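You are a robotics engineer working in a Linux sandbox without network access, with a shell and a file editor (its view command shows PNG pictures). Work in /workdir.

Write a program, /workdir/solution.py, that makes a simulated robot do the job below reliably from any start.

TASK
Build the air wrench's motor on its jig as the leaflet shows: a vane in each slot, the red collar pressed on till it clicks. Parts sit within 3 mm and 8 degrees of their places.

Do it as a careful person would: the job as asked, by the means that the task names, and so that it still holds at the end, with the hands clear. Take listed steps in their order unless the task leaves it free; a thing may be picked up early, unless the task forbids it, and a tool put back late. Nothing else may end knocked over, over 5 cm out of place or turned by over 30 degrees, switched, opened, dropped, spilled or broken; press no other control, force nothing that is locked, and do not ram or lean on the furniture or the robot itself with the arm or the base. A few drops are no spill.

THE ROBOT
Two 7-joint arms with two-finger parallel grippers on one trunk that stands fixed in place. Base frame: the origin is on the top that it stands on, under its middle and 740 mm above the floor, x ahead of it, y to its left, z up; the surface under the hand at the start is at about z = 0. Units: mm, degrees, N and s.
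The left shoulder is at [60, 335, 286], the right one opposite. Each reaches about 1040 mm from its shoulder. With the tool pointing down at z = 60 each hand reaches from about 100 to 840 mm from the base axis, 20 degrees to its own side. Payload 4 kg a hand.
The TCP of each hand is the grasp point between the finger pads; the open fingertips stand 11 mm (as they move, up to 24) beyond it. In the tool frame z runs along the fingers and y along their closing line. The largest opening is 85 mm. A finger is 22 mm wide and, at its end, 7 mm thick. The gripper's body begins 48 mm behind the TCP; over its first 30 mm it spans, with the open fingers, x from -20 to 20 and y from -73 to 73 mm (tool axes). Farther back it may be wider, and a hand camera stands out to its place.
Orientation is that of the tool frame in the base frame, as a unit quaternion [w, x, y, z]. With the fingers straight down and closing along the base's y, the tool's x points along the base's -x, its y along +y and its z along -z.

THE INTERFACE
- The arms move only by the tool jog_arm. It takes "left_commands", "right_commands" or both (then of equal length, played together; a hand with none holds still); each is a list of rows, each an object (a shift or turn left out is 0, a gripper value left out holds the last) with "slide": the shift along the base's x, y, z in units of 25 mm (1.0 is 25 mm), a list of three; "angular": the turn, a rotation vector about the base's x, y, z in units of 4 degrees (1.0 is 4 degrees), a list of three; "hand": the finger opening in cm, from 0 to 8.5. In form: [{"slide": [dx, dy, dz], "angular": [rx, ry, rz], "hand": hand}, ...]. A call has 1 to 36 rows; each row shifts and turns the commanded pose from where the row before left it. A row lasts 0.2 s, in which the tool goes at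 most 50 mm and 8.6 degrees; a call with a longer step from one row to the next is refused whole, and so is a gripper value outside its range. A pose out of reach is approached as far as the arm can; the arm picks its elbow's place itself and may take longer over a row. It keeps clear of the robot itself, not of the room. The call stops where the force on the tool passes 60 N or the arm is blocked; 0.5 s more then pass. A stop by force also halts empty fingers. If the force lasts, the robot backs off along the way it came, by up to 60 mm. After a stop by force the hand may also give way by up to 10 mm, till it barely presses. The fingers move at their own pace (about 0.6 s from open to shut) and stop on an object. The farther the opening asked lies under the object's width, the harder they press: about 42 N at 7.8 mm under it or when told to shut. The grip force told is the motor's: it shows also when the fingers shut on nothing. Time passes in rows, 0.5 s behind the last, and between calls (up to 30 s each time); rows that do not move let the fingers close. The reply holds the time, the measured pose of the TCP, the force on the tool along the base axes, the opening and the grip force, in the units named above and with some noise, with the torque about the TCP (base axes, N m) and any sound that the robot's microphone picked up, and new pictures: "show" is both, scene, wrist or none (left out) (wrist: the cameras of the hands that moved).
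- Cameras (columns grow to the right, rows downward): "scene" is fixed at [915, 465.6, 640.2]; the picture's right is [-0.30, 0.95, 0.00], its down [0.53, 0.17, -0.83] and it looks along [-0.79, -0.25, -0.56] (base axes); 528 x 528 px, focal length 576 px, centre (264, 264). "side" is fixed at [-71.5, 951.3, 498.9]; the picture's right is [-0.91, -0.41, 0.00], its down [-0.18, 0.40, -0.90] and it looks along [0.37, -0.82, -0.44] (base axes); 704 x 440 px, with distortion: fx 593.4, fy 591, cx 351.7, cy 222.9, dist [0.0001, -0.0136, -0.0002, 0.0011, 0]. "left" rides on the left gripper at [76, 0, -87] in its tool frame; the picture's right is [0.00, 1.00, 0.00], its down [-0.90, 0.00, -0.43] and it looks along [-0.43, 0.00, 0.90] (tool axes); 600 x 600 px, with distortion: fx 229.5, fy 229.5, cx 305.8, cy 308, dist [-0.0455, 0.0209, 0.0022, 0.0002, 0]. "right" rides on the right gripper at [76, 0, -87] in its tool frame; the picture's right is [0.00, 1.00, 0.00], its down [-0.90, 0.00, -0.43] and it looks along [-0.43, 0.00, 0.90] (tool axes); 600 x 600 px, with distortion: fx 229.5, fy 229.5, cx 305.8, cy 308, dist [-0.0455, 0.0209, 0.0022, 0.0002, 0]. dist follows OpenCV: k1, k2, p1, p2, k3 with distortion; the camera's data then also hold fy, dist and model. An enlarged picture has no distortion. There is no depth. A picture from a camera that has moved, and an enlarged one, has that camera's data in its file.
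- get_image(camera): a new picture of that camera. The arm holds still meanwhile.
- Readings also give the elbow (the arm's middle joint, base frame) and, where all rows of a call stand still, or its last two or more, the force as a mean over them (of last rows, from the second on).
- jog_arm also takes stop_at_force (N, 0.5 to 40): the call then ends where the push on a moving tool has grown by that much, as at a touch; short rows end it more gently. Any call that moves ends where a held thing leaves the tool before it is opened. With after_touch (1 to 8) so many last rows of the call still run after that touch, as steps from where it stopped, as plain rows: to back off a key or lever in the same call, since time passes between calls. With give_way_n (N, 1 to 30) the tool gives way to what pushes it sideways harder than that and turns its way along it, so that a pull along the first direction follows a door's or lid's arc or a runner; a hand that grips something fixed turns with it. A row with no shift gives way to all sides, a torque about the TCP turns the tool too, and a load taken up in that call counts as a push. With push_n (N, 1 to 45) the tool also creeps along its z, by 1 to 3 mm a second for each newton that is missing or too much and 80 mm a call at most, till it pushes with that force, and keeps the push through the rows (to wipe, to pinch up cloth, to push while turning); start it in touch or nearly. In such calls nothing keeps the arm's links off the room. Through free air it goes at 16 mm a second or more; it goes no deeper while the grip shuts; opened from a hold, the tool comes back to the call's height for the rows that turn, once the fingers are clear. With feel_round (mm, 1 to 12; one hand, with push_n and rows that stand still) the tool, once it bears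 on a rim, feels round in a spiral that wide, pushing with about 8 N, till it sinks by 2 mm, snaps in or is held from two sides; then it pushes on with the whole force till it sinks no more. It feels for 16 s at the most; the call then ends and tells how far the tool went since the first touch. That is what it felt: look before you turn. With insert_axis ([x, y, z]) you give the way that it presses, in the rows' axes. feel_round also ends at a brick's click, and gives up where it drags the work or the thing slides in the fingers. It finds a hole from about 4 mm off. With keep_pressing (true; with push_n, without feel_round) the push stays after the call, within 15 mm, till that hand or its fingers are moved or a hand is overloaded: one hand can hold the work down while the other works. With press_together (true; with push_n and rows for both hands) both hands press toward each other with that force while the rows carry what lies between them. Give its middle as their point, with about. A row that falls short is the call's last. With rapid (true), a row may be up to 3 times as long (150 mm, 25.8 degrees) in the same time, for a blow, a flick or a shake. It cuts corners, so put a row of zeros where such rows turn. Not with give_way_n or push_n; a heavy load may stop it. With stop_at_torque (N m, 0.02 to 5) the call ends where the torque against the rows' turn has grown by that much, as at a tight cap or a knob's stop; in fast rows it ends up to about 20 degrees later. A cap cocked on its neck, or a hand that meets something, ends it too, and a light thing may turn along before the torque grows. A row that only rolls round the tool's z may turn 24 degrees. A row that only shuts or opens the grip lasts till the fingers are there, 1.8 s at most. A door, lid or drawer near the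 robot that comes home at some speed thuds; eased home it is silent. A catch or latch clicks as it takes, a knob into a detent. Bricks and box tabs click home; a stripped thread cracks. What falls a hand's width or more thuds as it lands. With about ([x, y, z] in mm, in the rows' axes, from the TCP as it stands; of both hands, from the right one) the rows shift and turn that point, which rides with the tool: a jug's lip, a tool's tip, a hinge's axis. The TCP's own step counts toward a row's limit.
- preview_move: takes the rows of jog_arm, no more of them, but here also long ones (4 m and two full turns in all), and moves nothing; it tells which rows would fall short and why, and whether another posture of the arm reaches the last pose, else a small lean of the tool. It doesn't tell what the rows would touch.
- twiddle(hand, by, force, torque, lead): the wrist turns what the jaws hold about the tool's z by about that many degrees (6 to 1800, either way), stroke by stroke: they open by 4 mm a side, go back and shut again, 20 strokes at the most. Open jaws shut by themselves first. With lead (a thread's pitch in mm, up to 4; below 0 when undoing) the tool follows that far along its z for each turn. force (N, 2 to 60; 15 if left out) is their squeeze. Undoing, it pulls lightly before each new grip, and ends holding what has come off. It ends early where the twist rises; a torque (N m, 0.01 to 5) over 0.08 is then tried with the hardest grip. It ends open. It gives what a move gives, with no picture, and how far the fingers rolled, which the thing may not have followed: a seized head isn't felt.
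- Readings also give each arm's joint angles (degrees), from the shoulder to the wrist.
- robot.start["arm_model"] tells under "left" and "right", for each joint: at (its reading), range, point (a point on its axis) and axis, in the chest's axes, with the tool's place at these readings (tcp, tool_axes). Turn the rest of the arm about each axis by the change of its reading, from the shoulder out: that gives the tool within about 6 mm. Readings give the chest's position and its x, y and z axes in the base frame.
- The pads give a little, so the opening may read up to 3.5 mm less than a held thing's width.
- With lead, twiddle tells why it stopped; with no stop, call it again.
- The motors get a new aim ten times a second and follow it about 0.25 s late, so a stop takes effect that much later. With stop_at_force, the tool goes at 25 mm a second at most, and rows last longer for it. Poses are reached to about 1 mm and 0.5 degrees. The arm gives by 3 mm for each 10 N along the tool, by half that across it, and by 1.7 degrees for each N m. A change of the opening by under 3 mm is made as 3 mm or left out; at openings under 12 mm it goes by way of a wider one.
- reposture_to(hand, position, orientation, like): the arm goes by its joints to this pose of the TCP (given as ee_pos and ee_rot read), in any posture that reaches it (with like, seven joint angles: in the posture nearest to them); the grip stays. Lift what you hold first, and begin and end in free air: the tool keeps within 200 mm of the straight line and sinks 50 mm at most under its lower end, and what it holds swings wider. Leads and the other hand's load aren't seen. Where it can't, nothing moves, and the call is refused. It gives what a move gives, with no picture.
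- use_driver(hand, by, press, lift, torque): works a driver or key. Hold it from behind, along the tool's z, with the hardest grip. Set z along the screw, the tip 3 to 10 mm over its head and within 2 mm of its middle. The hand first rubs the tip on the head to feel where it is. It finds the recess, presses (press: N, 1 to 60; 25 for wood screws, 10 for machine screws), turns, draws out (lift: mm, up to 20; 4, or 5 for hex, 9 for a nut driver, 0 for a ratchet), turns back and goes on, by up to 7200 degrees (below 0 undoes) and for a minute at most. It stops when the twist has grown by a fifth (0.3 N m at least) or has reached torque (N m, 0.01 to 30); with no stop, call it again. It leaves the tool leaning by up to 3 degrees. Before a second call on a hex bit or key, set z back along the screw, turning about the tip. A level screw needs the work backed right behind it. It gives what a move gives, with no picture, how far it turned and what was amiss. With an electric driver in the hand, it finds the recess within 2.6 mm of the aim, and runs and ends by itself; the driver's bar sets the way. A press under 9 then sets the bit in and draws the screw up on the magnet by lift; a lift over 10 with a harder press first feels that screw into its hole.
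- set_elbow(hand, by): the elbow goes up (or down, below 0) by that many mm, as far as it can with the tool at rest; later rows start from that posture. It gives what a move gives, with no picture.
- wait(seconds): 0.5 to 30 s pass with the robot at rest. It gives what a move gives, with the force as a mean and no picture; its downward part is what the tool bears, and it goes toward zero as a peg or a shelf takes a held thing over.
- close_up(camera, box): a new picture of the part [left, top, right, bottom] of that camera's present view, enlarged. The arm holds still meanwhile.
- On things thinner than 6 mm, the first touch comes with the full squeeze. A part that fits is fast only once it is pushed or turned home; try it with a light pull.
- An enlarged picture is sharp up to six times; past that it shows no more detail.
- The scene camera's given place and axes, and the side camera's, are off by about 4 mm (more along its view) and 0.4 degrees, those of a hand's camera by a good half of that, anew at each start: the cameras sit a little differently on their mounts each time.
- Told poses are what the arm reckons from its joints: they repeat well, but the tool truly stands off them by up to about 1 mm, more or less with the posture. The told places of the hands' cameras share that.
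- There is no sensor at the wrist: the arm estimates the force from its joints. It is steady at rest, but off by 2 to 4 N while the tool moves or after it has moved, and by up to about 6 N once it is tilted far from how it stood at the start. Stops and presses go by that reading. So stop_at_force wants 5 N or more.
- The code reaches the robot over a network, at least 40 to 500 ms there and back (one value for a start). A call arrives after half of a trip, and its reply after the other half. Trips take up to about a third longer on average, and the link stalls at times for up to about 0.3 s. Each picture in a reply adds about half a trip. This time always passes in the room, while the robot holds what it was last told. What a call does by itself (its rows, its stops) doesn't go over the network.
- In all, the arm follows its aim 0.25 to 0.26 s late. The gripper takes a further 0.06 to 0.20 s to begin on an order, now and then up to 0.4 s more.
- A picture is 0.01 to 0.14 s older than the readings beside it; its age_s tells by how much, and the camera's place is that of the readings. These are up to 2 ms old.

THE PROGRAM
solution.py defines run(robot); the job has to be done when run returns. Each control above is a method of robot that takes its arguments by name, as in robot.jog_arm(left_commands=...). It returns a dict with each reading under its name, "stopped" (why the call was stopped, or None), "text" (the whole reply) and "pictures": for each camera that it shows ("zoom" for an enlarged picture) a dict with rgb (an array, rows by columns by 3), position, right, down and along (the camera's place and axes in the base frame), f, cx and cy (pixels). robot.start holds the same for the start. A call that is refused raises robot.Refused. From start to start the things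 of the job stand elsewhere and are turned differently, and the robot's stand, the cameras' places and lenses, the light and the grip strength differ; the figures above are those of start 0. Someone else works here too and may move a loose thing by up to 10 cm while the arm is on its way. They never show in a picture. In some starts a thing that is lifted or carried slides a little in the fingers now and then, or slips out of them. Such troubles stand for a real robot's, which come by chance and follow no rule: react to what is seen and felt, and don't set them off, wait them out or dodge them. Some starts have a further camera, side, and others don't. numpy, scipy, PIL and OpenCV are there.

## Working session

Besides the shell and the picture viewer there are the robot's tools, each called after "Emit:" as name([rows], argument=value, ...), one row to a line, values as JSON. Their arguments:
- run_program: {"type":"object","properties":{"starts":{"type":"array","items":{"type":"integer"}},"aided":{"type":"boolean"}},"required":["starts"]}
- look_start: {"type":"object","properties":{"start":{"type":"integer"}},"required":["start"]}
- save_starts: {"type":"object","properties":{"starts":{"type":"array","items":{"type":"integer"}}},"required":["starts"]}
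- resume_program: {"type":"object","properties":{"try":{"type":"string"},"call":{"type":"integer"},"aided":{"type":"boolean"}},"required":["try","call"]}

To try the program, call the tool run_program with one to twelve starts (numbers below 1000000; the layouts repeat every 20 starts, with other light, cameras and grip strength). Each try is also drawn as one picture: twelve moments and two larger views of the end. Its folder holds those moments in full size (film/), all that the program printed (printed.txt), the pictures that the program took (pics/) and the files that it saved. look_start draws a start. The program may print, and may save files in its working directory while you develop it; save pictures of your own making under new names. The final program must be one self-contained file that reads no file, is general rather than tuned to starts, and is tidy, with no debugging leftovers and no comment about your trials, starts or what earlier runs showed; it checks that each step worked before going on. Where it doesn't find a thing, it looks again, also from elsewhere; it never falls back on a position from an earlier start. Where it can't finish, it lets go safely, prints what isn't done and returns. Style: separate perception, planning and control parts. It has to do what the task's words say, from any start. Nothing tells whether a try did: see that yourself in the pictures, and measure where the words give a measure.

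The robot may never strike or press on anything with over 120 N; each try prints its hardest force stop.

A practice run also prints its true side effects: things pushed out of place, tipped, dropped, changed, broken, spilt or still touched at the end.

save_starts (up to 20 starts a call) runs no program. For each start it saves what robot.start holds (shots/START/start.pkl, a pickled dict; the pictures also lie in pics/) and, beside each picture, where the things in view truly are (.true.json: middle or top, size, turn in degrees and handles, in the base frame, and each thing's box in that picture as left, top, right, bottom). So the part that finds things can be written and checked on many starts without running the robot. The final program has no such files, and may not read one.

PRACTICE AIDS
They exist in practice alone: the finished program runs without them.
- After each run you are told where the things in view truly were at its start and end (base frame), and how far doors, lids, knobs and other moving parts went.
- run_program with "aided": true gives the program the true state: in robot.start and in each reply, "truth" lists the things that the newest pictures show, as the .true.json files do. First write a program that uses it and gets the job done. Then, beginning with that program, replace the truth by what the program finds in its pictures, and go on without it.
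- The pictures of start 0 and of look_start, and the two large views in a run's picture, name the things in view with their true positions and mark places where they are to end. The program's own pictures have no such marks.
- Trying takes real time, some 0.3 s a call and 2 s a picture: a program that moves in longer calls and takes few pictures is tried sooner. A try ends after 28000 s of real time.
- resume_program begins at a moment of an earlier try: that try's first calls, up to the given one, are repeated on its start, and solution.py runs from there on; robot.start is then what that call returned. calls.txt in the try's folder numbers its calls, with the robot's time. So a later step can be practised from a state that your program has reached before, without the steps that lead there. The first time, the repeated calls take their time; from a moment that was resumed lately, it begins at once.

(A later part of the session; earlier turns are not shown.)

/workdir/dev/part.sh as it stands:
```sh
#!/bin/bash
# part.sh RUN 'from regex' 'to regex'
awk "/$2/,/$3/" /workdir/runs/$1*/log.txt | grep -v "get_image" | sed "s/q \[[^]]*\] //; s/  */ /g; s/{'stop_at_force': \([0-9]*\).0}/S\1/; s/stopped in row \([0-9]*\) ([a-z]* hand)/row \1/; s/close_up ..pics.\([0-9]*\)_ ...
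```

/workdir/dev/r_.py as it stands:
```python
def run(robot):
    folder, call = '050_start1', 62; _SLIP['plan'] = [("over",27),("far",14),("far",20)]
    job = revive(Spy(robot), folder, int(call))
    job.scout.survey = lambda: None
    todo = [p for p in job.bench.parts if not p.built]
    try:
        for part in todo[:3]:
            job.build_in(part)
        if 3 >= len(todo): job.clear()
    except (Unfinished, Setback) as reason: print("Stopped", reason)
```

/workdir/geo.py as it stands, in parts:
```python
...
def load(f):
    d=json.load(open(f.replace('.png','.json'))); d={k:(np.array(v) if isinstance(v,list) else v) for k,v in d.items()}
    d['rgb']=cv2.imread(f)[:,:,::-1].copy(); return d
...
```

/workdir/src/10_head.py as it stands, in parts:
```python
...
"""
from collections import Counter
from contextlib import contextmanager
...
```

```bash
cd /workdir && cat src/40_arm.py
```

```text
# ======================================================================================
# Control: one arm and its camera
# ======================================================================================

class Setback(Exception):
    """A step went wrong in a way that another try may mend."""


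class Arm:
    MOST_ROWS = 36
    TOUCH = 7.0    # the growth in force that counts as a touch
    AXIAL_GIVE, SIDE_GIVE, OUTWARD_GIVE = 0.3, 0.15, 0.1    # mm for each N

    def __init__(self, robot, side):
        self.robot, self.side = robot, side
        start = robot.start
        second_joint = np.array(start["arm_model"][side]["point"][1])
        self.reach = Reach(start["chest position"] + second_joint @ np.array(start["chest axes"]))
        self._read(start)
        self.aim, self._readings = self.pose, 1    # the commanded pose, from which rows count
        self.load, self.held = None, None          # the part in the fingers, and its pose in the tool frame
        self.load_width = 0.0
        self.parked = self.clicked = False
        self.camera = Camera(self)

    def _read(self, reply):
        w, x, y, z = reply[f"{self.side}_ee_rot"]
        self.pose = shift(*reply[f"{self.side}_ee_pos"])
        self.pose[:3, :3] = Rotation.from_quat([x, y, z, w]).as_matrix()
        self.opening = float(reply[f"{self.side}_gripper_width"])
        self.force = np.array(reply[f"{self.side}_wrist_force"], float)
        self.joints, self.elbow = reply[f"{self.side}_joint angles"], reply[f"{self.side}_elbow"]

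    @property
    def roll(self):
        """The tool's turn against the arm, on the side of 0 on which the last joint stands."""
        by_joint = 180 + self.joints[6] * (1 if self.side == "right" else -1)
        return by_joint + wrapped(self.reach.roll(self.pose) - by_joint)

    def shape(self):
        """The hand with its load, in the tool frame."""
        hand = hand_shape(float(np.clip(round(self.opening), 0, 85)))
        return hand if self.load is None else hand + part_shape(self.load.kind).at(self.held)

    def _rows(self, poses):
        return [{"slide": ((origin(pose) - origin(before)) / 25).tolist(),
                 "angular": (rotation_vector(pose @ inverse(before)) / 4).tolist()}
                for before, pose in zip([self.aim] + poses, poses)]

    def can_follow(self, poses, excused=0.0):
        """Whether the arm reaches all the poses, but for the excused share at their beginning."""
        every = -(-len(poses) // (self.MOST_ROWS - 1))
        rows = self._rows(poses[::-every][::-1])
        short = re.search(r"fall short\D*([\d, ]*)", self.robot.preview_move(**{f"{self.side}_commands": rows})["text"])
        return short is None or max(map(int, re.findall(r"\d+", short[1])), default=np.inf) <= excused * len(rows)

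    def jog(self, poses, opening=None, **options):
        """Takes the tool through the poses, a row for each, till it is stopped. Gives the last reply."""
        poses = [row for before, pose in zip([self.aim] + poses, poses) for row in straight(before, pose, 45)]
        for first in range(0, len(poses), self.MOST_ROWS):
            chunk = poses[first:first + self.MOST_ROWS]
            rows = self._rows(chunk)
            if opening is not None:
                rows[0]["hand"] = min(opening, 85.0) / 10
            reply = self.robot.jog_arm(**{f"{self.side}_commands": rows}, **options)
            self._read(reply)
            self.clicked |= any(sound in reply["text"] for sound in ("click", "snap"))
            self.aim, self._readings = (self.pose, 1) if reply["stopped"] else (chunk[-1], self._readings)
            if self.load is not None and not self.grips(self.load_width):
                raise Setback("it slipped out of the fingers")
            if reply["stopped"]:
                break
        return reply

    def is_at(self, pose):
        return apart(self.pose, pose) < 2.5 and angle_between(self.pose, pose) < 2.0

    def follow(self, poses, opening=None):
        """Takes the tool through poses in free air."""
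        goal = poses[-1]
        stopped = self.jog(poses, opening)["stopped"]
        if not self.is_at(goal):
            self.aim, self._readings = self.pose, 1
            if not stopped and apart(self.pose, goal) < 25:
                stopped = self.jog(straight(self.aim, goal, 4))["stopped"]
        if stopped or not self.is_at(goal):
            self.aim = self.pose
            raise Setback(f"the {self.side} arm didn't get through: {stopped or 'out of reach'}")
        # The commanded pose isn't told; each reading scatters about it.
        self._readings = min(self._readings + 1, 6)
        self.aim = blend(self.aim, self.pose, 1 / self._readings)

    def glide(self, goal, step=12.0):
        """A straight move through free air that ends slowly, for the arm is exact only when slow."""
        near = blend(goal, self.aim, min(1.0, 3.0 / max(apart(goal, self.aim), 1e-6)))
        self.follow(straight(self.aim, near, step) + straight(near, goal, 1.0))

    def feel_along(self, poses, force=TOUCH):
        """A slow move that ends at a touch. Tells whether it got to the end untouched."""
        return not self.jog(poses, stop_at_force=force)["stopped"] and self.is_at(poses[-1])

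    def rise(self, height):
        """Goes straight up, slowly at first, till the hand and its load are above this height."""
        by = height - self.shape().at(self.aim).bottom
        if by > 0:
            first = raised(self.aim, min(by, 12))
            self.follow(straight(self.aim, first, 4) + (straight(first, raised(self.aim, by), 12) if by > 12 else []))

    def raise_elbow(self):
        """The elbow sinks to one side as the tool turns; this brings it back up."""
        lack = self.reach.elbow_height(self.pose) - self.elbow[2]
        if lack > 20:
            self._read(self.robot.set_elbow(hand=self.side, by=float(lack - 4)))

    def unwind(self):
        """Goes back to the plain posture; the tool strays meanwhile and needs room."""
        x, y, z, w = Rotation.from_matrix(self.aim[:3, :3]).as_quat().tolist()
        try:
            self._read(self.robot.reposture_to(hand=self.side, position=origin(self.aim).tolist(), orientation=[w, x, y, z],
                                               like=[float(angle) for angle in self.reach.joints(self.aim)]))
        except self.robot.Refused:
            return
        self.aim, self._readings = self.pose, 1

    def grip(self, opening):
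        self.jog([self.aim], opening)

    def grips(self, width):
        """Whether the fingers stand as far apart as they would on a thing of this width."""
        return abs(self.opening - width + 0.4) < min(2.5, width / 2)

    def twiddle(self, by):
        """Turns what stands between the fingers about the vertical, and lets it go. Gives how far it went."""
        reply = self.robot.twiddle(hand=self.side, by=-float(by))
        self._read(reply)
        self.aim, self._readings = self.pose, 1
        return -float(reply["fingers rolled"])

    def feel_round(self):
        """From a touch, lets the load find its way down in a small spiral."""
        self.jog([self.aim] * 2, push_n=10.0, feel_round=3.0, insert_axis=[0, 0, -1])
        self.aim, self._readings = raised(self.pose, -10 * self.AXIAL_GIVE), 0

    def press(self, force, lowest, home):
        """From a touch, pushes straight down with up to this force. Gives the height that the TCP reached.

        It ends early at a click, at the lowest height, or when the tool stands still at or below home.
        Under load the arm gives upward and outward from its shoulder; the aim makes up for both.
        """
        start, rest, outward = origin(self.pose), self.force, direction(self.reach.azimuth(self.pose))
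        heights = [np.inf, np.inf, start[2]]
        for _ in range(30):
            load, bottomed = self.force - rest, heights[-1] < home and heights[-3] - heights[-1] < 0.4
            if self.clicked or bottomed or load[2] > force - 2 or heights[-1] < lowest:
                break
            more = min(force - load[2], 8.0)
            stray = (origin(self.pose) - start - self.SIDE_GIVE * load) * [1, 1, 0]
            step = -more * (self.OUTWARD_GIVE * outward + [0, 0, self.AXIAL_GIVE]) - 0.5 * stray
            stopped = self.jog(straight(self.aim, shift(*step) @ self.aim, 1.2))["stopped"]
            heights.append(self.pose[2, 3])
            if stopped:
                break
        self.jog(straight(self.aim, shift(*(start + [0, 0, 1] - origin(self.aim))) @ self.aim, 2.5))
        return min(heights)


class Camera:
    """The camera on an arm's hand."""
    SHARPEST = 6.0    # the greatest enlargement that shows more

    def __init__(self, arm):
        self.arm, self.correction = arm, np.eye(4)
        self.jig = None    # the jig's pose as this arm reckons it; the two arms differ a little
        self.latest = self._wide(arm.robot.start)
        self.mount = inverse(arm.pose) @ self.latest.told

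    def _wide(self, reply):
        view = View(reply["pictures"][self.arm.side], self.correction)
        view.hide(gripper_shape(round(self.arm.opening)).at(self.arm.pose).outlines)
        return view

    def wide(self):
        self.latest = self._wide(self.arm.robot.get_image(camera=self.arm.side))
        return self.latest

    def close(self, point, size):
        """An enlarged picture that shows about size mm around the point."""
        pose, lens = self.arm.pose @ self.mount @ self.correction, self.latest
        side = min(lens.rgb.shape[:2])
        depth = max((point - origin(pose)) @ pose[:3, 2], 20.0)
        span = int(np.clip(size * lens.focal[0] / depth, side / self.SHARPEST, side))
        left, top = np.clip(lens.project(point, pose) - span / 2, 0, side - span).astype(int).tolist()
        reply = self.arm.robot.close_up(camera=self.arm.side, box=[left, top, left + span, top + span])
        return View(reply["pictures"]["zoom"], self.correction, lens.mat)


class Crew:
    """The two arms at the bench: one works while the other is parked."""

    def __init__(self, robot):
        self.arms = {side: Arm(robot, side) for side in ("left", "right")}
        self.reaches = {side: arm.reach for side, arm in self.arms.items()}
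        self.bench = Bench([reach.shoulder for reach in self.reaches.values()])
        self.busy = None

    def holder(self):
        return next((arm for arm in self.arms.values() if arm.load is not None), None)

    def obstacles(self, arm, load=None):
        others = [other.shape().at(other.pose) for other in self.arms.values() if other is not arm]
        return self.bench.things(without=load or arm.load) + others

    def _route(self, arm, goal):
        return route(arm.reach, arm.aim, arm.roll, goal, arm.shape(), self.obstacles(arm), arm.load is not None)

    def travel(self, arm, goal, opening=None):
        """Takes the tool to the goal, above all that stands on the bench."""
        way = self._route(arm, goal)
        if way is not None and (abs(arm.joints[2]) > 75 or not arm.can_follow(way[0] + way[1])):
            self._unwind(arm)
            way = self._route(arm, goal)
            way = way if way is not None and arm.can_follow(way[0] + way[1]) else None
        if way is None:
            raise Setback(f"the {arm.side} arm has no way there")
        arm.follow(way[0], opening)
        arm.raise_elbow()
        if way[1]:
            arm.follow(way[1])

    def could_carry(self, arm, part, plan):
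        """Whether the arm, from just above the part, can follow the whole plan."""
        pick, goal = plan.grasp.tool, raised(plan.place, 20)
        body = hand_shape(plan.grasp.width) + part_shape(part.kind).at(plan.grasp.held)
        way = route(arm.reach, pick, arm.roll, goal, body, self.obstacles(arm, part), False)
        return way is not None and arm.can_follow([pick] + way[0] + way[1])

    def _unwind(self, arm):
        """Sorts the arm's joints out, high up and where its upper arm stands nearly upright."""
        azimuth = arm.reach.azimuth(arm.aim)
        for swing in (0, 25, -25, 50, -50):
            spot = arm.reach.shoulder + 340 * direction(azimuth + swing)
            tool = pointing_down([*spot[:2], 290], azimuth + swing + np.clip(arm.roll, 45, 315))
            if arm.shape().at(tool).gaps(self.obstacles(arm), far=60).min() < 60:
                continue
            way = self._route(arm, tool)
            if way is not None and arm.can_follow(way[0] + way[1], excused=0.5):    # a joint may start at its end
                arm.follow(way[0] + way[1])
                arm.raise_elbow()
                arm.unwind()
                return

    def park(self, arm):
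        """Swings the arm out to its own side, as far as there is room; by a low way, if there is one."""
        azimuths = np.array([85, 60, 35, 10, -15, -35]) * np.sign(arm.reach.shoulder[1])
        for ceiling, azimuth, (out, height) in product((400, np.inf), azimuths, ((360, 220), (290, 200), (230, 200))):
            spot = arm.reach.shoulder + out * direction(azimuth)
            tool = pointing_down([*spot[:2], height], azimuth + np.clip(arm.roll, 100, 260))
            way = self._route(arm, tool) if arm.shape().at(tool).gaps(self.obstacles(arm)).min() >= 20 else None
            if way is not None and max(pose[2, 3] for pose in way[0]) < ceiling:
                self.travel(arm, tool)
                if abs(arm.joints[2]) > 12:
                    arm.unwind()
                arm.parked = True
                return
        raise Setback(f"there is no room to park the {arm.side} arm")

    def use(self, side):
        """The arm of this side, with the other one out of its way."""
        for other in self.arms.values():
            if other.side != side and not other.parked:
                self.park(other)
        arm, self.busy = self.arms[side], side
        arm.parked = False
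        if arm.camera.jig is not None:
            self.bench.fixtures["jig"] = arm.camera.jig
        return arm
```

```bash
cd /workdir && sed -i 's/^from collections import Counter/import re\nfrom collections import Counter/' src/10_head.py && head -12 src/10_head.py && cat res.sh && for s in 118 122 123 127 128 130; do echo == $s; ls runs/063_start$s | head -20 | tr '\n' ' '; echo; tail -3 runs/063_start$s/log.txt | cut -c1-250; done; free -g
```

```text
"""Builds the air wrench's motor on its jig, in the order of the leaflet.

The file has four parts: geometry (what the things are like), perception (where they
are), planning (how to take and carry them) and control (the moves and the job itself).
Units are mm, degrees and N. A pose is a 4 x 4 matrix.
"""
import re
from collections import Counter
from contextlib import contextmanager
from dataclasses import dataclass, replace
from functools import cached_property, lru_cache
from itertools import combinations, product
#!/bin/bash
# res.sh RUN CALL [parts]
cd /workdir; sed -e "s/folder, call = .*/folder, call = '$1', $2/" -e "s/STOP_AFTER/${3:-99}/g" dev/resume.py > dev/r_.py; python3 build.py spy r_
== 118
fits.pkl log.txt pics printed.txt solution.py 
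  #31 close_up ['pics/038_zoom.png']
recognise rotor 0.33 [421.07 379.72   0.  ] [418.47 378.53   0.  ] 15 fit 0.29 colours 0.29
  #32 close_up ['pics/039_zoom.png']
== 122
fits.pkl log.txt pics printed.txt solution.py 
  #18 close_up ['pics/022_zoom.png']
cal [293.37 157.61   0.09] -0.1 0.98
  #20 t29.9 l n10   [316.7, 174.4, 149.7] F [0.2, 0.3, 0.9] g 0.1 w 85.2 q [22, 13, -10, 126, 3, 41, 122]  
== 123
fits.pkl log.txt pics printed.txt solution.py 
cal [242.16  11.4    2.85] -0.02 0.96
CAL left [ 2.29 -0.43  2.87] [0.16 0.08 0.02] [244.36   9.86   0.  ]
  #22 t37.0 l n19   [245.3, 150.1, 291.6] F [-0.6, -2.1, -0.3] g 0.0 w 85.2 q [46, -5, 2, 115, 0, 71, 46]  
== 127
fits.pkl log.txt pics printed.txt solution.py 
  #15 close_up ['pics/019_zoom.png']
cal [293.65 159.84   2.29] 0.24 0.95
  #17 t32.8 l n11   [288.7, 183.5, 150.1] F [0.3, -2.1, 0.6] g 0.1 w 85.1 q [8, 12, -28, 130, 9, 40, 35]  
== 128
fits.pkl log.txt pics printed.txt solution.py 
  #27 close_up ['pics/033_zoom.png']
recognise bearing 0.8 [208.86 361.43   0.  ] [208.04 361.8    0.  ] 0 fit 0.83 colours 1.0
  #28 close_up ['pics/034_zoom.png']
== 130
fits.pkl log.txt pics printed.txt solution.py 
  #36 t49.2 l n11   [90.3, 694.1, 219.7] F [-0.7, 0.7, -0.1] g 0.0 w 85.2 q [-108, 16, -29, 108, 9, 59, -71]  
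  #37 t51.3 reposture_to  [90.5, 694.1, 219.7] q [-85, 14, 0, 108, 0, 58, -61] 
  #39 t59.4 r n36   [425.8, -12.7, 157.9] F [-0.5, -0.2, 2.2] g 0.0 w 85.2 q [14, 40, -45, 91, 31, 62, 91]  
               total        used        free      shared  buff/cache   available
Mem:               3           0           3           0           0           3
Swap:              0           0           0
```

```bash
cd /workdir && cat src/42_job.py
```

```text
# ======================================================================================
# Control: the job
# ======================================================================================

class Job:
    TRIES = 20
    NUDGES = ((0, 0), (0, 0), (0.7, 0), (-0.7, 0), (0, 0.7), (0, -0.7))    # in the tool's x and y, after each miss
    PAST_GATE = 4.5
    LEEWAY = 1.8          # how far from its seat a part may end
    PRESSING_FORCE = 50.0
    SHAFT_GAP = 15.5      # the opening with which the fingers press beside the shaft

    def __init__(self, robot):
        self.crew = Crew(robot)
        self.bench, self.scout = self.crew.bench, Scout(self.crew)
        # What went wrong with the present part: bad tool poses, counts of mishaps, and where it was lost.
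        self.shunned, self.misses, self.last_seen = [], Counter(), None

    def do(self):
        self.scout.survey()
        for part in self.bench.parts:
            self.build_in(part)

    def build_in(self, part):
        self.shunned, self.misses = [], Counter()
        for arm in self.crew.arms.values():
            arm.clicked = False
        for _ in range(self.TRIES):
            note("==", part.kind.name, part.angle, checkpoint(self))
            try:
                if part.pose is None:
                    self.find(part)
                if not part.inserted:
                    self.bring(part)
                if part.inserted:
                    self.secure(self.crew.arms[self.crew.busy], part)
                    part.built = True
                    return
            except Setback as setback:
                print(f"{part.kind.name}: {setback}")
                note("SETBACK", setback)
                self.take_stock(part)
        raise Unfinished(f"the {part.kind.name} won't go in")

    def lose(self, part, where):
        part.pose, part.inserted, self.last_seen = None, False, where
        self.misses["lost"] += 1

    def find(self, part):
        """Looks for a part that is lost. A push fit may turn out to be started in its seat."""
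        self.scout.search(origin(self.last_seen), fell=self.misses["slip"] > 0 or self.misses["lost"] > 1)
        if part.kind is CYLINDER and part.fallen and part.pose[:3, 2] @ self.last_seen[:3, 2] < 0:
            part.pose = CYLINDER.turned_over(part.pose)    # its ends look alike from the side
        part.inserted = (part.kind.pressed and not part.fallen and self.bench.off_seat(part, part.pose) < 2.5
                         and part.pose[2, 3] < mouth_of(part.kind) - 2)

    def take_stock(self, part):
        """After a setback: if the part has left the fingers, makes out where to look for it first."""
        arm = self.crew.holder()
        if arm is None or arm.grips(arm.load_width):
            return
        where, arm.load = arm.pose @ arm.held, None
        self.misses["slip"] += 1
        if self.bench.off_seat(part, where) < 5 and not part.kind.pressed:
            part.pose, part.inserted = where, True
        elif part.fallen or apart(where, part.pose) > 30:
            self.lose(part, where)
        arm.grip(arm.load_width + RELEASE_GAP)

    @contextmanager
    def making_for(self, arm, tool):
        """If the moves in this block don't get through, the tool pose isn't planned for again."""
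        try:
            yield
        except Setback:
            if arm.load is None or arm.grips(arm.load_width):
                self.shunned.append((arm.side, tool))
            raise

    def planner(self, part, arm=None):
        reaches = self.crew.reaches if arm is None else {arm.side: arm.reach}
        return Planner(self.bench, part, reaches, self.crew.busy, self.shunned)

    def plan_onward(self, arm, to_motor):
        """The best way on for the part as it sits in the fingers, or None."""
        return self.planner(arm.load, arm).from_hand(Grasp(arm.pose @ arm.held, arm.held, arm.load_width), to_motor)

    def bring(self, part):
        """Takes the part into the motor or, if it can't go there as it is held, to where it can be taken better."""
        arm = self.crew.holder() or self.take(part)
        ready = part.kind is DOWEL or (not part.fallen and self.misses["gate"] < 3)
        plan = self.plan_onward(arm, to_motor=True) if ready else None
        if plan is None:
            self.put_down(arm)
            self.misses["gate"] = 0
        else:
            self.insert(arm, plan)

    def secure(self, arm, part):
        """Presses the part home if it is a push fit, and makes sure that it sits as it should."""
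        there = not part.kind.pressed or self.press_home(arm, part)
        pose = self.scout.check_seat(arm, part, fell=self.misses["slip"] > 0) if there else None
        if pose is None:
            self.lose(part, self.bench.seat(part))
            raise Setback("it isn't in the motor")
        part.pose = pose
        leeway = self.LEEWAY * (1 if part.kind.period == 360 else 2)    # a small part's distance is seen less well
        if pose[2, 3] > part.kind.seat + leeway or tilt_of(pose) > 3:
            part.inserted, part.pose = False, upright(origin(pose), heading(pose))
            raise Setback("it stands proud")
        if part.kind is VANE and self.bench.off_seat(part, pose) > self.LEEWAY and self.misses["bedding"] < 2:
            self.misses["bedding"] += 1
            self.bed_vanes(arm)

    def bed_vanes(self, arm):
        """If a vane stands too far out of its slot, turns the rotor by its shaft till the bore has pushed it in."""
        by = bedding_turn(self.scout.check_vanes(arm))
        if not by:
            return
        tool = pressing_pose(self.bench, self.bench.part(ROTOR), ROTOR.width, arm.reach, arm.aim)
        tool = raised(tool, DOWEL.top + 1.5 - ROTOR.top)
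        self.crew.travel(arm, raised(tool, 20), ROTOR.width + RELEASE_GAP)
        tool[:2, 3] = self.scout.sight(arm, "shaft")[:2, 3]
        arm.glide(raised(tool, 9))
        turned = arm.twiddle(by) if arm.feel_along(straight(arm.aim, tool, 2)) else 0.0
        if abs(wrapped(turned, ROTOR.period)) >= 6:    # it has stuck between two slots
            turned += arm.twiddle(-np.fmod(turned, ROTOR.period))
        note("bedded", by, turned)
        self.bench.turn_rotor(ROTOR.period * round(turned / ROTOR.period))
        arm.rise(TRAVEL_HEIGHT)
        self.scout.check_vanes(arm)

    def take(self, part):
        """Picks the part up, if possible so that it can go straight into the motor. Gives the arm that has it."""
        plan = self.planner(part).from_bench() if self.misses["grasp"] < 3 else None
        if plan is None:
            self.shunned, self.misses["grasp"] = [], 0
            self.shove(part)
            raise Setback("there is no way to take it")
        note("plan", plan.side, round(plan.cost, 1), "lean", round(180 - tilt_of(plan.grasp.tool)), round(180 - tilt_of(plan.place)), "width", plan.grasp.width, plan.opening, "goal", origin(plan.goal), round(tilt_of(plan.goal)))
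        arm, grasp = self.crew.use(plan.side), plan.grasp
        with self.making_for(arm, grasp.tool):
            self.crew.travel(arm, hover_over(part.kind, grasp, plan.opening), plan.opening)
            lift = straight(arm.aim, raised(grasp.tool, TRAVEL_HEIGHT + 5), 35)
            if not (self.crew.could_carry(arm, part, plan) if part.fallen else arm.can_follow(lift)):
                raise Setback("the arm couldn't carry it from there")
        if not part.fallen:
            pose = self.scout.confirm(arm, part)
            if pose is None:
                self.lose(part, part.pose)
                raise Setback("it isn't where it was")
            if angle_between(pose, part.pose) > 12:
                part.pose = pose
                raise Setback("it is turned another way")
            grasp = replace(grasp, pose=pose)
        part.pose = grasp.pose
        with self.making_for(arm, grasp.tool):
            self.close_on(arm, part, grasp, plan.opening)
        arm.load, arm.held, arm.load_width = part, grasp.held.copy(), grasp.width
        arm.held[[0, 2], 3] = (inverse(arm.pose) @ part.pose)[[0, 2], 3]
        note("ref", reference(self, arm))
        arm.rise(arm.shape().at(arm.aim).bottom + 20)
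        return arm

    def shove(self, part):
        """Pushes a fallen part to where there is more room around it. It has to be looked for afterwards."""
        push = self.planner(part).shove() if part.fallen else None
        self.lose(part, part.pose)
        if push is not None:
            side, start, end = push
            note("shove", side, origin(start), origin(end))
            arm = self.crew.use(side)
            self.crew.travel(arm, raised(start, 25), 0)
            arm.feel_along(straight(arm.aim, start, 3) + straight(start, end, 5))
            self.last_seen = shift(*(origin(arm.pose) - origin(start))[:2]) @ self.last_seen
            arm.rise(TRAVEL_HEIGHT)

    def close_on(self, arm, part, grasp, opening):
        """Comes down around the part and shuts the fingers. For a thin one they first feel for what it lies on."""
        tool, thin = grasp.tool, part.fallen and part.kind in (DOWEL, VANE)
        advance = gripper_shape(opening).at(tool).bottom - gripper_shape(grasp.width).at(tool).bottom    # as they shut
        near, lowest = raised(tool, 3), raised(tool, -(advance + 2.5) * thin)
        self.misses["grasp"] += 1
        arm.glide(raised(hover_over(part.kind, grasp, opening), 6 - HOVER))
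        touched = not arm.feel_along(straight(arm.aim, near, 4) + straight(near, lowest, 1))
        if touched or thin:
            note("touch", touched, "at", arm.pose[2, 3] - tool[2, 3], "advance", advance)
            if arm.pose[2, 3] > tool[2, 3] + 1.5:
                self.lose(part, part.pose)
                raise Setback("the fingers met something on their way down")
            arm.jog([raised(arm.pose, advance + 0.3)])
        arm.grip(0)
        if not arm.grips(grasp.width):
            arm.grip(opening)
            self.lose(part, part.pose)
            raise Setback("the fingers didn't close on it")
        self.misses["grasp"] = 0

    def put_down(self, arm):
        """Puts the part on a free spot of the bench, upright if possible, to be taken anew."""
        part, plan = arm.load, self.plan_onward(arm, to_motor=False)
        if plan is None:
            raise Unfinished(f"there is no place to put the {part.kind.name} down")
        note("put down", origin(plan.goal), round(tilt_of(plan.goal)), "lean", round(180 - tilt_of(plan.place)))
        with self.making_for(arm, plan.place):
            self.crew.travel(arm, raised(plan.place, 14))
        self.lower(arm, raised(plan.goal, -5))
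        note("lowered", origin(arm.pose @ arm.held), origin(plan.goal))
        if part.kind is ROTOR and part.fallen and tilt_of(plan.goal) < 3 and (arm.pose @ arm.held)[2, 3] > 7:
            arm.held = arm.held @ END_FOR_END
            arm.rise(20)
            raise Setback("its long end is down")
        if part.kind.period == 360 and abs(tilt_of(plan.goal) - 90) < 3 and tilt_of(plan.place) < 160:
            self.regrip(arm, plan.goal)
            return
        self.let_go(arm, upright(origin(plan.goal), heading(plan.goal)))
        if tilt_of(plan.goal) > 3:
            self.lose(part, plan.goal)

    def regrip(self, arm, pose):
        """Takes a new, upright hold of a round part that rests on its rim. The fingers keep it from rolling away."""
        part, arm.load = arm.load, None
        tool = pointing_down(part.kind.middle(pose) + [0, 0, tip_reach(arm.load_width) - 4], heading(arm.aim))
        self.lose(part, pose)
        arm.grip(arm.load_width + 6)
        arm.glide(tool, 4)
        arm.grip(0)
        part.pose, arm.load, arm.held = pose, part, inverse(tool) @ pose

    def insert(self, arm, plan):
        """Takes the part in the fingers down into the motor and lets it go."""
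        part, kind = arm.load, arm.load.kind
        tool = lookouts(self.bench, arm.reach, kind, plan.goal, arm.held)[self.misses["look"] % 4]
        self.misses["look"] += 1
        with self.making_for(arm, plan.place):
            self.crew.travel(arm, raised(tool, 16))
            from_above = self.scout.view_of_load(arm)
            arm.glide(tool)
        self.scout.check_hold(arm, [from_above])
        plan = self.plan_onward(arm, to_motor=True)
        if plan is None or angle_between(plan.place, arm.aim) > 25:
            raise Setback("it has slid in the fingers and needs another way in")
        goal = plan.goal
        way = gates(self.bench, part, goal, {mark: self.scout.sight(arm, mark) for mark in MARKS[kind]})
        self.misses["look"] -= 1
        arm.glide(raised(way[0], (arm.aim @ arm.held)[2, 3] - way[0][2, 3]) @ inverse(arm.held), 20)
        for number, gate in enumerate(way):
            self.pass_gate(arm, number, gate, goal[2, 3])
        last = raised(way[-1], goal[2, 3] - way[-1][2, 3])
        if not kind.pressed:
            self.set_down(arm, last, 1.5 if goal[2, 3] < kind.seat + 1 else 0.0)
        note("lowered", origin(arm.pose @ arm.held), origin(last))
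        self.let_go(arm, last)
        part.inserted = True

    def lower(self, arm, pose, force=Arm.TOUCH):
        """Takes the part in the fingers down to this pose, unless that needs more than the force."""
        tool = pose @ inverse(arm.held)
        if arm.aim[2, 3] > tool[2, 3] + 0.3:
            sideways = length((origin(tool) - origin(arm.aim))[:2])
            near = blend(tool, arm.aim, min(1.0, 3.0 / apart(tool, arm.aim)))
            arm.feel_along(straight(arm.aim, near, 1.5 if sideways > 1.5 else 4) + straight(near, tool, 0.8), force)

    def pass_gate(self, arm, name, gate, lowest):
        """Takes the part through one narrow place, and makes sure that it is through."""
        nudge = self.NUDGES[self.misses[name] % len(self.NUDGES)]
        gate = shift(*(nudge[0] * direction(heading(arm.aim) + 180) + nudge[1] * direction(heading(arm.aim) + 90))) @ gate
        kind, above, below = arm.load.kind, (arm.aim @ arm.held)[2, 3] - gate[2, 3], gate[2, 3] - lowest
        # It lines up early, for the dowel is loose in its hole and easiest to set upright from high up.
        for height in [above - 8] * int(above > 13) + [2]:
            self.lower(arm, raised(gate, height))
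        # What goes on the shaft gets its whole push before it is judged: drawn back, it might take the rotor along.
        pushes = [(self.PAST_GATE, 1.8, Arm.TOUCH)] * int(self.PAST_GATE <= below and kind not in (BEARING, COLLAR))
        crosswise = kind is DOWEL and tilt_of(arm.held) < 155    # a push would squeeze it out of the fingertips
        for depth, enough, force in pushes + [(below, 1.0, 2 * Arm.TOUCH)] * (kind.pressed and not crosswise):
            self.lower(arm, raised(gate, -depth), force)
            if self.highest_edge(arm) > gate[2, 3] - enough:
                self.misses.update([name, "gate"])
                self.draw_out(arm)
                raise Setback("it didn't go in")

    def highest_edge(self, arm):
        """The height of the held part's underside. A wide one swings in the fingers before anything is felt."""
        if arm.load.kind.period != 360 and not arm.load.fallen:
            return (arm.pose @ arm.held)[2, 3]
        pose = self.scout.check_hold(arm)
        return pose[2, 3] + min(PIN_OFFSET, arm.load.kind.width / 2) * np.sin(np.radians(tilt_of(pose)))

    def set_down(self, arm, pose, beyond):
        """Lowers the part to this pose, or up to beyond it till it touches."""
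        self.lower(arm, raised(pose, -beyond))
        if self.highest_edge(arm) > pose[2, 3] + 1.5:
            arm.feel_round()
            note("felt", origin(arm.pose @ arm.held), origin(pose))
            if self.highest_edge(arm) > pose[2, 3] + 1.5:
                self.misses["gate"] += 1
                self.draw_out(arm)
                raise Setback("it sticks on its way down")

    def let_go(self, arm, pose):
        arm.load.pose, arm.load = pose, None
        arm.grip(arm.load_width + RELEASE_GAP)
        arm.rise(TRAVEL_HEIGHT)

    def draw_out(self, arm):
        """Sets the part upright and lifts it clear."""
        pose = arm.aim @ arm.held
        level = upright(origin(pose) + [0, 0, 3], heading(pose))
        arm.follow(straight(arm.aim, level @ inverse(arm.held), 1))
        arm.rise(TRAVEL_HEIGHT - 6)

    def press_home(self, arm, part):
        """Presses a part down to its seat with the fingertips. Tells whether they found it started there."""
        kind = part.kind
        opening = 0.0 if kind is DOWEL else self.SHAFT_GAP
        home = pressing_pose(self.bench, part, opening, arm.reach, arm.aim @ turn(z=70 * self.misses["press"]))
        self.crew.travel(arm, raised(home, TRAVEL_HEIGHT - kind.top), opening)
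        if kind is not DOWEL:
            home[:2, 3] = self.scout.sight(arm, "shaft")[:2, 3]
        arm.glide(raised(home, TRAVEL_HEIGHT - 4 - kind.top))
        touched = not arm.feel_along(straight(arm.aim, raised(home, -3), 1.5))
        note("touch", arm.pose[2, 3] - home[2, 3])
        started = touched and kind.seat + arm.pose[2, 3] - home[2, 3] < mouth_of(kind) - 0.7
        lowest = home[2, 3] - 3
        proud = arm.press(self.PRESSING_FORCE, lowest, lowest if kind is COLLAR else home[2, 3] + 1) - home[2, 3] if started else -3
        note("pressed", proud, arm.clicked)
        arm.rise(TRAVEL_HEIGHT)
        if proud > self.LEEWAY or (kind is COLLAR and started and not arm.clicked):
            self.misses["press"] += 1
            raise Setback("it isn't home yet")
        return proud > -3

    def clear(self):
        """Takes the hands away, after putting down what they still hold."""
        arm = self.crew.holder()
        if arm is not None:
            try:
                self.put_down(arm)
            except (Setback, Unfinished) as reason:
                print(f"Setting it down where it is: {reason}.")
        if arm is not None and arm.load is not None:
            arm.feel_along(straight(arm.aim, raised(arm.aim, -arm.shape().at(arm.aim).bottom), 4))
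            self.let_go(arm, arm.pose @ arm.held)
        for arm in self.crew.arms.values():
            if not arm.parked:
                self.crew.park(arm)


def run(robot):
    job = Job(robot)
    for step in (job.do, job.clear):
        try:
            step()
        except Exception as reason:    # whatever stops the job, the hands are still to be cleared
            print(f"Stopped: {reason}.")
            note(__import__("traceback").format_exc())
    left = [part.kind.name for part in job.bench.parts if not part.built]
    print("Not built in: " + ", ".join(left) + "." if left else "The motor is built.")
```

```bash
cd /workdir && grep -n "^import re" src/10_head.py; ./res.sh 063_start120 319 2 && tail -5 solution.py
```

```text
7:import re
    try:
        for part in todo[:2]:
            job.build_in(part)
        if 2 >= len(todo): job.clear()
    except (Unfinished, Setback) as reason: print("Stopped", reason)
```

Emit:
resume_program(try="063_start120", call=319, aided=true)

```text
start 120: the program ran to its end; ended at 721 s after 87 calls; force stops 0; side effects: none; picture: runs/065_start120/film.png
truly, at the start (base frame, mm): long dowel middle [365.0, 410.0, 54.0], turned -90.0 degrees; bronze end plate middle [252.0, 486.0, 8.0], turned 124.0 degrees; slotted rotor middle [296.0, 549.0, 40.0], turned -134.0 degrees; motor cylinder middle [403.0, 177.0, 24.0], turned 111.0 degrees; fibre vane middle [250.0, 140.0, 30.0], turned -90.0 degrees; fibre vane middle [250.0, 110.0, 30.0], turned -90.0 degrees; fibre vane middle [250.0, 80.0, 30.0], turned -90.0 degrees; fibre vane middle [250.0, 50.0, 30.0], turned -90.0 degrees; fibre vane middle [250.0, 20.0, 30.0], turned -90.0 degrees; fibre vane middle [250.0, -10.0,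 30.0], turned -90.0 degrees; alloy end plate middle [368.0, -44.0, 6.0], turned -114.0 degrees; rotor bearing middle [185.0, 331.0, 4.0], turned -110.0 degrees; snap collar middle [150.0, -83.0, 5.0], turned -5.0 degrees; leaflet middle [575.0, 249.0, 133.0], turned -84.0 degrees
truly, at the end (base frame, mm): long dowel middle [318.0, 259.0, 60.0], turned -112.0 degrees; bronze end plate middle [295.0, 260.0, 38.0], turned -91.0 degrees; slotted rotor middle [295.0, 260.0, 73.0], turned 150.0 degrees; motor cylinder middle [295.0, 260.0, 66.0], turned -92.0 degrees; fibre vane middle [284.0, 266.0, 67.0], turned -31.0 degrees; fibre vane middle [284.0, 254.0, 67.0], turned 30.0 degrees; fibre vane middle [295.0, 271.0, 67.0], turned -90.0 degrees; fibre vane middle [294.0, 248.0, 67.0], turned -90.0 degrees; fibre vane middle [304.0, 266.0, 67.0], turned -150.0 degrees; fibre vane middle [250.0, -10.0, 30.0], turned -90.0 degrees; alloy end plate middle [368.0, -44.0, 6.0], turned -114.0 degrees; rotor bearing middle [185.0, 331.0, 4.0], turned -110.0 degrees; snap collar middle [150.0, -83.0, 5.0], turned -5.0 degrees; leaflet middle [575.0, 249.0, 133.0], turned -84.0 degrees
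vane: the right arm didn't get through: out of reach
vane: it has slid in the fingers and needs another way in
```

```bash
cd /workdir; W=200 dev/part.sh 065_start120 '==' 'zzzz' | head -70
```

```text
== vane -90 @319 cpu 1 dow(23,-0,60 y-22 t1) bro(-0,-1,38 y-1 t0) rot(-1,-1,73 y-119 t0) cyl(-1,-0,66 y-0 t0) van(-11,5,67 y59 t0) van(-12,-7,67 y120 t0) van(-1,10,67 y-0 t0) van(24,12,141 y134 t0)
 #320 preview right hand would fall short: row 1, 2, 11, 12, 13, 14, 15, 16, 17, 18, 19 (row 1: joint 7 at its end (1 is at the shoulder); short by 8.0 mm and 1.0 degrees; another posture of the arm r
 #321 preview right hand would fall short: row 1, 2 (row 1: joint 7 at its end (1 is at the shoulder); short by 8.0 mm and 0.0 degrees; another posture of the arm reaches the last pose)
 #322 t574.3 r n29 [311.9, 267.6, 187.8] F [-0.3, -0.5, -0.2] g 26.4 w 2.8 ['right hand out of reach, approached as far as the arm can: row 1 (row 1: joint 7 at its end (1 is at the shoulder); short b
SETBACK the right arm didn't get through: out of reach
== vane -90 @322 cpu 2 dow(23,-0,60 y-22 t1) bro(-0,-1,38 y-1 t0) rot(-1,-1,73 y-119 t0) cyl(-1,-0,66 y-0 t0) van(-11,5,67 y59 t0) van(-12,-7,67 y120 t0) van(-1,10,67 y-0 t0) van(22,12,148 y135 t0)
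put down [375.66 101.62 0.01] 0 lean 0
 #323 preview right hand would fall short: row 11, 12, 13, 14, 15, 16, 17, 18, 19 (row 11: the arm would meet the robot's body; short by 18.0 mm and 4.0 degrees; another posture of the arm reaches the
 #325 t582.3 r n29 [313.8, -103.6, 289.6] F [1.1, -0.5, -0.7] g 27.0 w 2.8 
 #326 t584.7 set_elbow 106.46 [314.1, -102.6, 289.7] 
 #327 t589.1 reposture_to [314.0, -103.1, 289.3] 
 #329 t598.0 r n36 [366.4, 82.1, 94.8] F [0.7, -1.2, 1.0] g 26.5 w 2.8 
 #330 t599.4 r n3 [367.1, 101.1, 94.2] F [1.6, -1.0, -0.8] g 27.0 w 2.8 
 #331 t601.9 set_elbow 90.22 [367.6, 101.3, 94.5] 
 #332 t602.8 r n1 [368.7, 101.1, 76.1] F [-0.3, -2.8, -1.3] g 27.1 w 2.8 
 #333 t605.2 r n9 S7 [368.3, 101.9, 62.9] F [-0.6, -2.5, -1.1] g 26.6 w 2.8 row 8: TOUCH 
lowered [376.07 102.26 1.12] [375.66 101.62 0.01]
 #334 t606.3 r n1 1.2 [368.2, 100.5, 62.7] F [-0.1, -1.8, -1.8] g 0.1 w 12.1 
 #335 t609.1 r n10 [368.5, 100.9, 153.1] F [-0.3, -1.7, -1.8] g 0.2 w 12.1 
== vane -90 @335 cpu 4 dow(23,-0,60 y-22 t1) bro(-0,-1,38 y-1 t0) rot(-1,-1,73 y-119 t0) cyl(-1,-0,66 y-0 t0) van(-11,5,67 y59 t0) van(-12,-7,67 y120 t0) van(-1,10,67 y-0 t0)
plan right 14.4 lean 0 0 width 3 17.0 goal [295.27 249.73 54.3 ] 0
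 #337 t614.9 r n23 1.7 [383.3, 101.6, 152.1] F [0.4, -1.8, -0.4] g 0.1 w 16.7 
 #338 t616.5 r n3 [383.1, 100.9, 81.0] F [0.6, 0.0, -0.6] g 0.0 w 16.7 
 #340 pic 387
confirm [375.97 100.14 0.01] -179.96 was [375.66 101.62 0.01] -179.85 fit 1.0 colours 1.0
 #341 t618.9 r n4 [384.2, 99.4, 73.7] F [1.1, -0.3, -0.4] g 0.0 w 16.7 
 #342 t620.9 r n6 S7 [383.8, 100.5, 60.9] F [1.0, -0.8, 0.6] g 0.1 w 16.7 
 #343 t622.3 r n1 0.0 [383.9, 100.4, 60.9] F [1.0, -0.8, 0.6] g 27.1 w 2.8 
ref None
 #344 t623.9 r n4 [383.5, 100.0, 81.1] F [-1.0, 0.4, -1.7] g 27.7 w 2.8 
 #346 t628.2 r n15 [303.7, 250.8, 198.5] F [1.5, -1.0, -0.1] g 26.9 w 2.8 
 #347 t629.9 set_elbow 20.05 [303.6, 251.2, 199.2] 
 #348 pic 395
 #349 t632.0 r n5 [303.5, 250.7, 182.6] F [-0.7, -0.8, -0.8] g 27.0 w 2.8 
 #350 pic 397
hold [-8.04 0.47 61.06] moved [-0.1 0.47 0.17] [-0.82 -0.14 0. ] fit 1.0 true ([0.6, 0.3, 0.0], 1) tilt 0.82
SETBACK it has slid in the fingers and needs another way in
== vane -90 @350 cpu 5 dow(23,-0,60 y-22 t1) bro(-0,-1,38 y-1 t0) rot(-1,-1,73 y-119 t0) cyl(-1,-0,66 y-0 t0) van(-11,5,67 y59 t0) van(-12,-7,67 y120 t0) van(-1,10,67 y-0 t0) van(8,-3,143 y-0 t1)
put down [375.4 101.39 0.02] 1 lean 0
 #352 t636.2 r n12 [379.7, 94.9, 93.1] F [1.0, 0.7, -0.3] g 26.7 w 2.8 
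 #353 t637.3 r n1 [379.9, 94.3, 75.0] F [-0.5, -0.8, 1.0] g 26.9 w 2.8 
 #354 t639.7 r n8 S7 [380.4, 95.3, 60.8] F [-0.5, -1.9, 6.3] g 26.8 w 2.8 
lowered [376.3 102.11 -0.28] [375.4 101.39 0.02]
 #355 t641.8 r n1 1.2 [380.4, 95.1, 60.7] F [0.4, -0.9, -1.2] g 0.0 w 12.1 
 #356 t644.8 r n11 [379.9, 94.8, 152.9] F [0.6, -1.6, -0.6] g 0.1 w 12.1 
== vane -90 @356 cpu 5 dow(23,-0,60 y-22 t1) bro(-0,-1,38 y-1 t0) rot(-1,-1,73 y-119 t0) cyl(-1,-0,66 y-0 t0) van(-11,5,67 y59 t0) van(-12,-7,67 y120 t0) van(-1,10,67 y-0 t0)
plan right 14.2 lean 0 0 width 3 17.0 goal [295.27 249.73 54.3 ] 0
 #358 t646.7 r n1 1.7 [379.3, 94.4, 153.1] F [0.1, -1.6, -1.5] g 0.1 w 16.7 
 #359 t648.2 r n3 [379.4, 94.5, 81.6] F [0.9, -1.2, -2.1] g 0.1 w 16.7 
 #361 pic 408
confirm [375.7 101.37 0.02] -239.7 was [375.4 101.39 0.02] -239.85 fit 1.0 colours 1.0
 #362 t650.6 r n4 [379.9, 94.5, 73.9] F [-1.4, -0.6, -1.2] g 0.1 w 16.7 
 #363 t652.6 r n6 S7 [379.5, 94.3, 60.9] F [-0.6, -1.0, -1.2] g 0.0 w 16.7 
 #364 t654.0 r n1 0.0 [379.6, 94.3, 61.1] F [-0.6, -1.0, -1.0] g 26.7 w 3.1 
ref None
 #365 t655.5 r n4 [379.8, 94.3, 81.5] F [1.8, -1.0, -2.7] g 26.8 w 3.1 
 #367 t659.5 r n13 [313.8, 262.7, 199.4] F [-0.1, -1.1, -1.4] g 27.3 w 2.8 
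 #368 pic 416
 #369 t661.6 r n5 [313.0, 262.8, 182.8] F [1.7, -0.9, -0.7] g 27.2 w 2.8 
 #370 pic 418
hold [-8.54 -1.04 61.71] moved [-0.24 -1.04 0.66] [ 1.28 -0.33 -0. ] fit 1.0 true ([1.1, 0.5, -0.4], 1) tilt 1.29
 #371 pic 419
mark rotor [-0.14 0.13 0. ] 0.82 fit 0.94
 #372 t664.5 r n5 [296.1, 241.3, 183.3] F [0.1, -0.5, -1.5] g 26.7 w 2.8 
 #373 t666.5 r n6 S7 [295.7, 241.3, 175.4] F [-0.5, -1.1, -1.6] g 26.9 w 2.8 
 #374 t669.1 r n9 S7 [295.4, 241.0, 152.5] F [1.0, -1.9, -0.5] g 26.6 w 2.8 
 #375 t670.9 r n5 S7 [295.7, 241.2, 146.2] F [0.5, -1.7, -0.5] g 26.9 w 2.8 
 #376 t673.2 r n8 S7 [296.3, 238.9, 138.1] F [-0.8, -1.0, -1.4] g 27.1 w 2.8 
 #377 t675.0 r n5 S7 [295.9, 238.4, 131.4] F [-0.8, -1.3, -1.0] g 26.7 w 2.8 
 #378 t677.4 r n8 S7 [296.0, 239.0, 113.8] F [1.1, -0.4, 0.9] g 27.0 w 2.8 
```

```bash
cd /workdir && python3 - <<'E'
import json,glob,pickle
for s in list(range(140,160)):
    st=pickle.load(open(f'shots/{s}/start.pkl','rb'))
    things={}
    for f in glob.glob(f'shots/{s}/pics/*.true.json'):
        d=json.load(open(f))
        L=d if isinstance(d,list) else d.get('things',d)
        for t in L:
            if 'dowel' in t['name']: things['dowel']=t.get('middle'),t.get('turn')
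    st0=pickle.load(open(f'shots/{s%20}/start.pkl','rb'))
    t0={}
    for f in glob.glob(f'shots/{s%20}/pics/*.true.json'):
        d=json.load(open(f))
        L=d if isinstance(d,list) else d.get('things',d)
        for t in L:
            if 'dowel' in t['name']: t0['dowel']=t.get('middle'),t.get('turn')
    print(s,things.get('dowel'),t0.get('dowel'),list(st['pictures']),st['chest position'])
E
```

```text
140 (None, None) (None, None) ['scene', 'right', 'left', 'side'] [-0.1, -0.1, 285.7]
141 (None, None) (None, None) ['scene', 'right', 'left', 'side'] [-0.1, -0.1, 285.9]
142 (None, None) (None, None) ['scene', 'right', 'left', 'side'] [-0.0, 0.1, 285.9]
143 (None, None) (None, None) ['scene', 'right', 'left', 'side'] [0.1, -0.1, 285.8]
144 (None, None) (None, None) ['scene', 'right', 'left', 'side'] [0.2, -0.1, 285.9]
145 (None, None) (None, None) ['scene', 'right', 'left', 'side'] [0.2, 0.2, 285.8]
146 (None, None) (None, None) ['scene', 'right', 'left', 'side'] [0.0, -0.2, 285.8]
147 (None, None) (None, None) ['scene', 'right', 'left', 'side'] [-0.0, -0.0, 285.8]
148 (None, None) (None, None) ['scene', 'right', 'left', 'side'] [0.1, -0.0, 285.7]
149 (None, None) (None, None) ['scene', 'right', 'left', 'side'] [0.0, -0.0, 285.8]
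150 (None, None) (None, None) ['scene', 'right', 'left', 'side'] [0.0, 0.1, 285.8]
151 (None, None) (None, None) ['scene', 'right', 'left', 'side'] [0.1, 0.0, 285.7]
152 (None, None) (None, None) ['scene', 'right', 'left', 'side'] [0.1, 0.2, 285.7]
153 (None, None) (None, None) ['scene', 'right', 'left', 'side'] [-0.0, -0.0, 285.8]
154 (None, None) (None, None) ['scene', 'right', 'left', 'side'] [-0.0, -0.1, 285.9]
155 (None, None) (None, None) ['scene', 'right', 'left', 'side'] [-0.2, 0.0, 286.0]
156 (None, None) (None, None) ['scene', 'right', 'left', 'side'] [-0.1, -0.1, 285.8]
157 (None, None) (None, None) ['scene', 'right', 'left', 'side'] [0.0, -0.1, 285.8]
158 (None, None) (None, None) ['scene', 'right', 'left', 'side'] [-0.0, -0.0, 285.9]
159 (None, None) (None, None) ['scene', 'right', 'left', 'side'] [-0.2, 0.0, 285.8]
```

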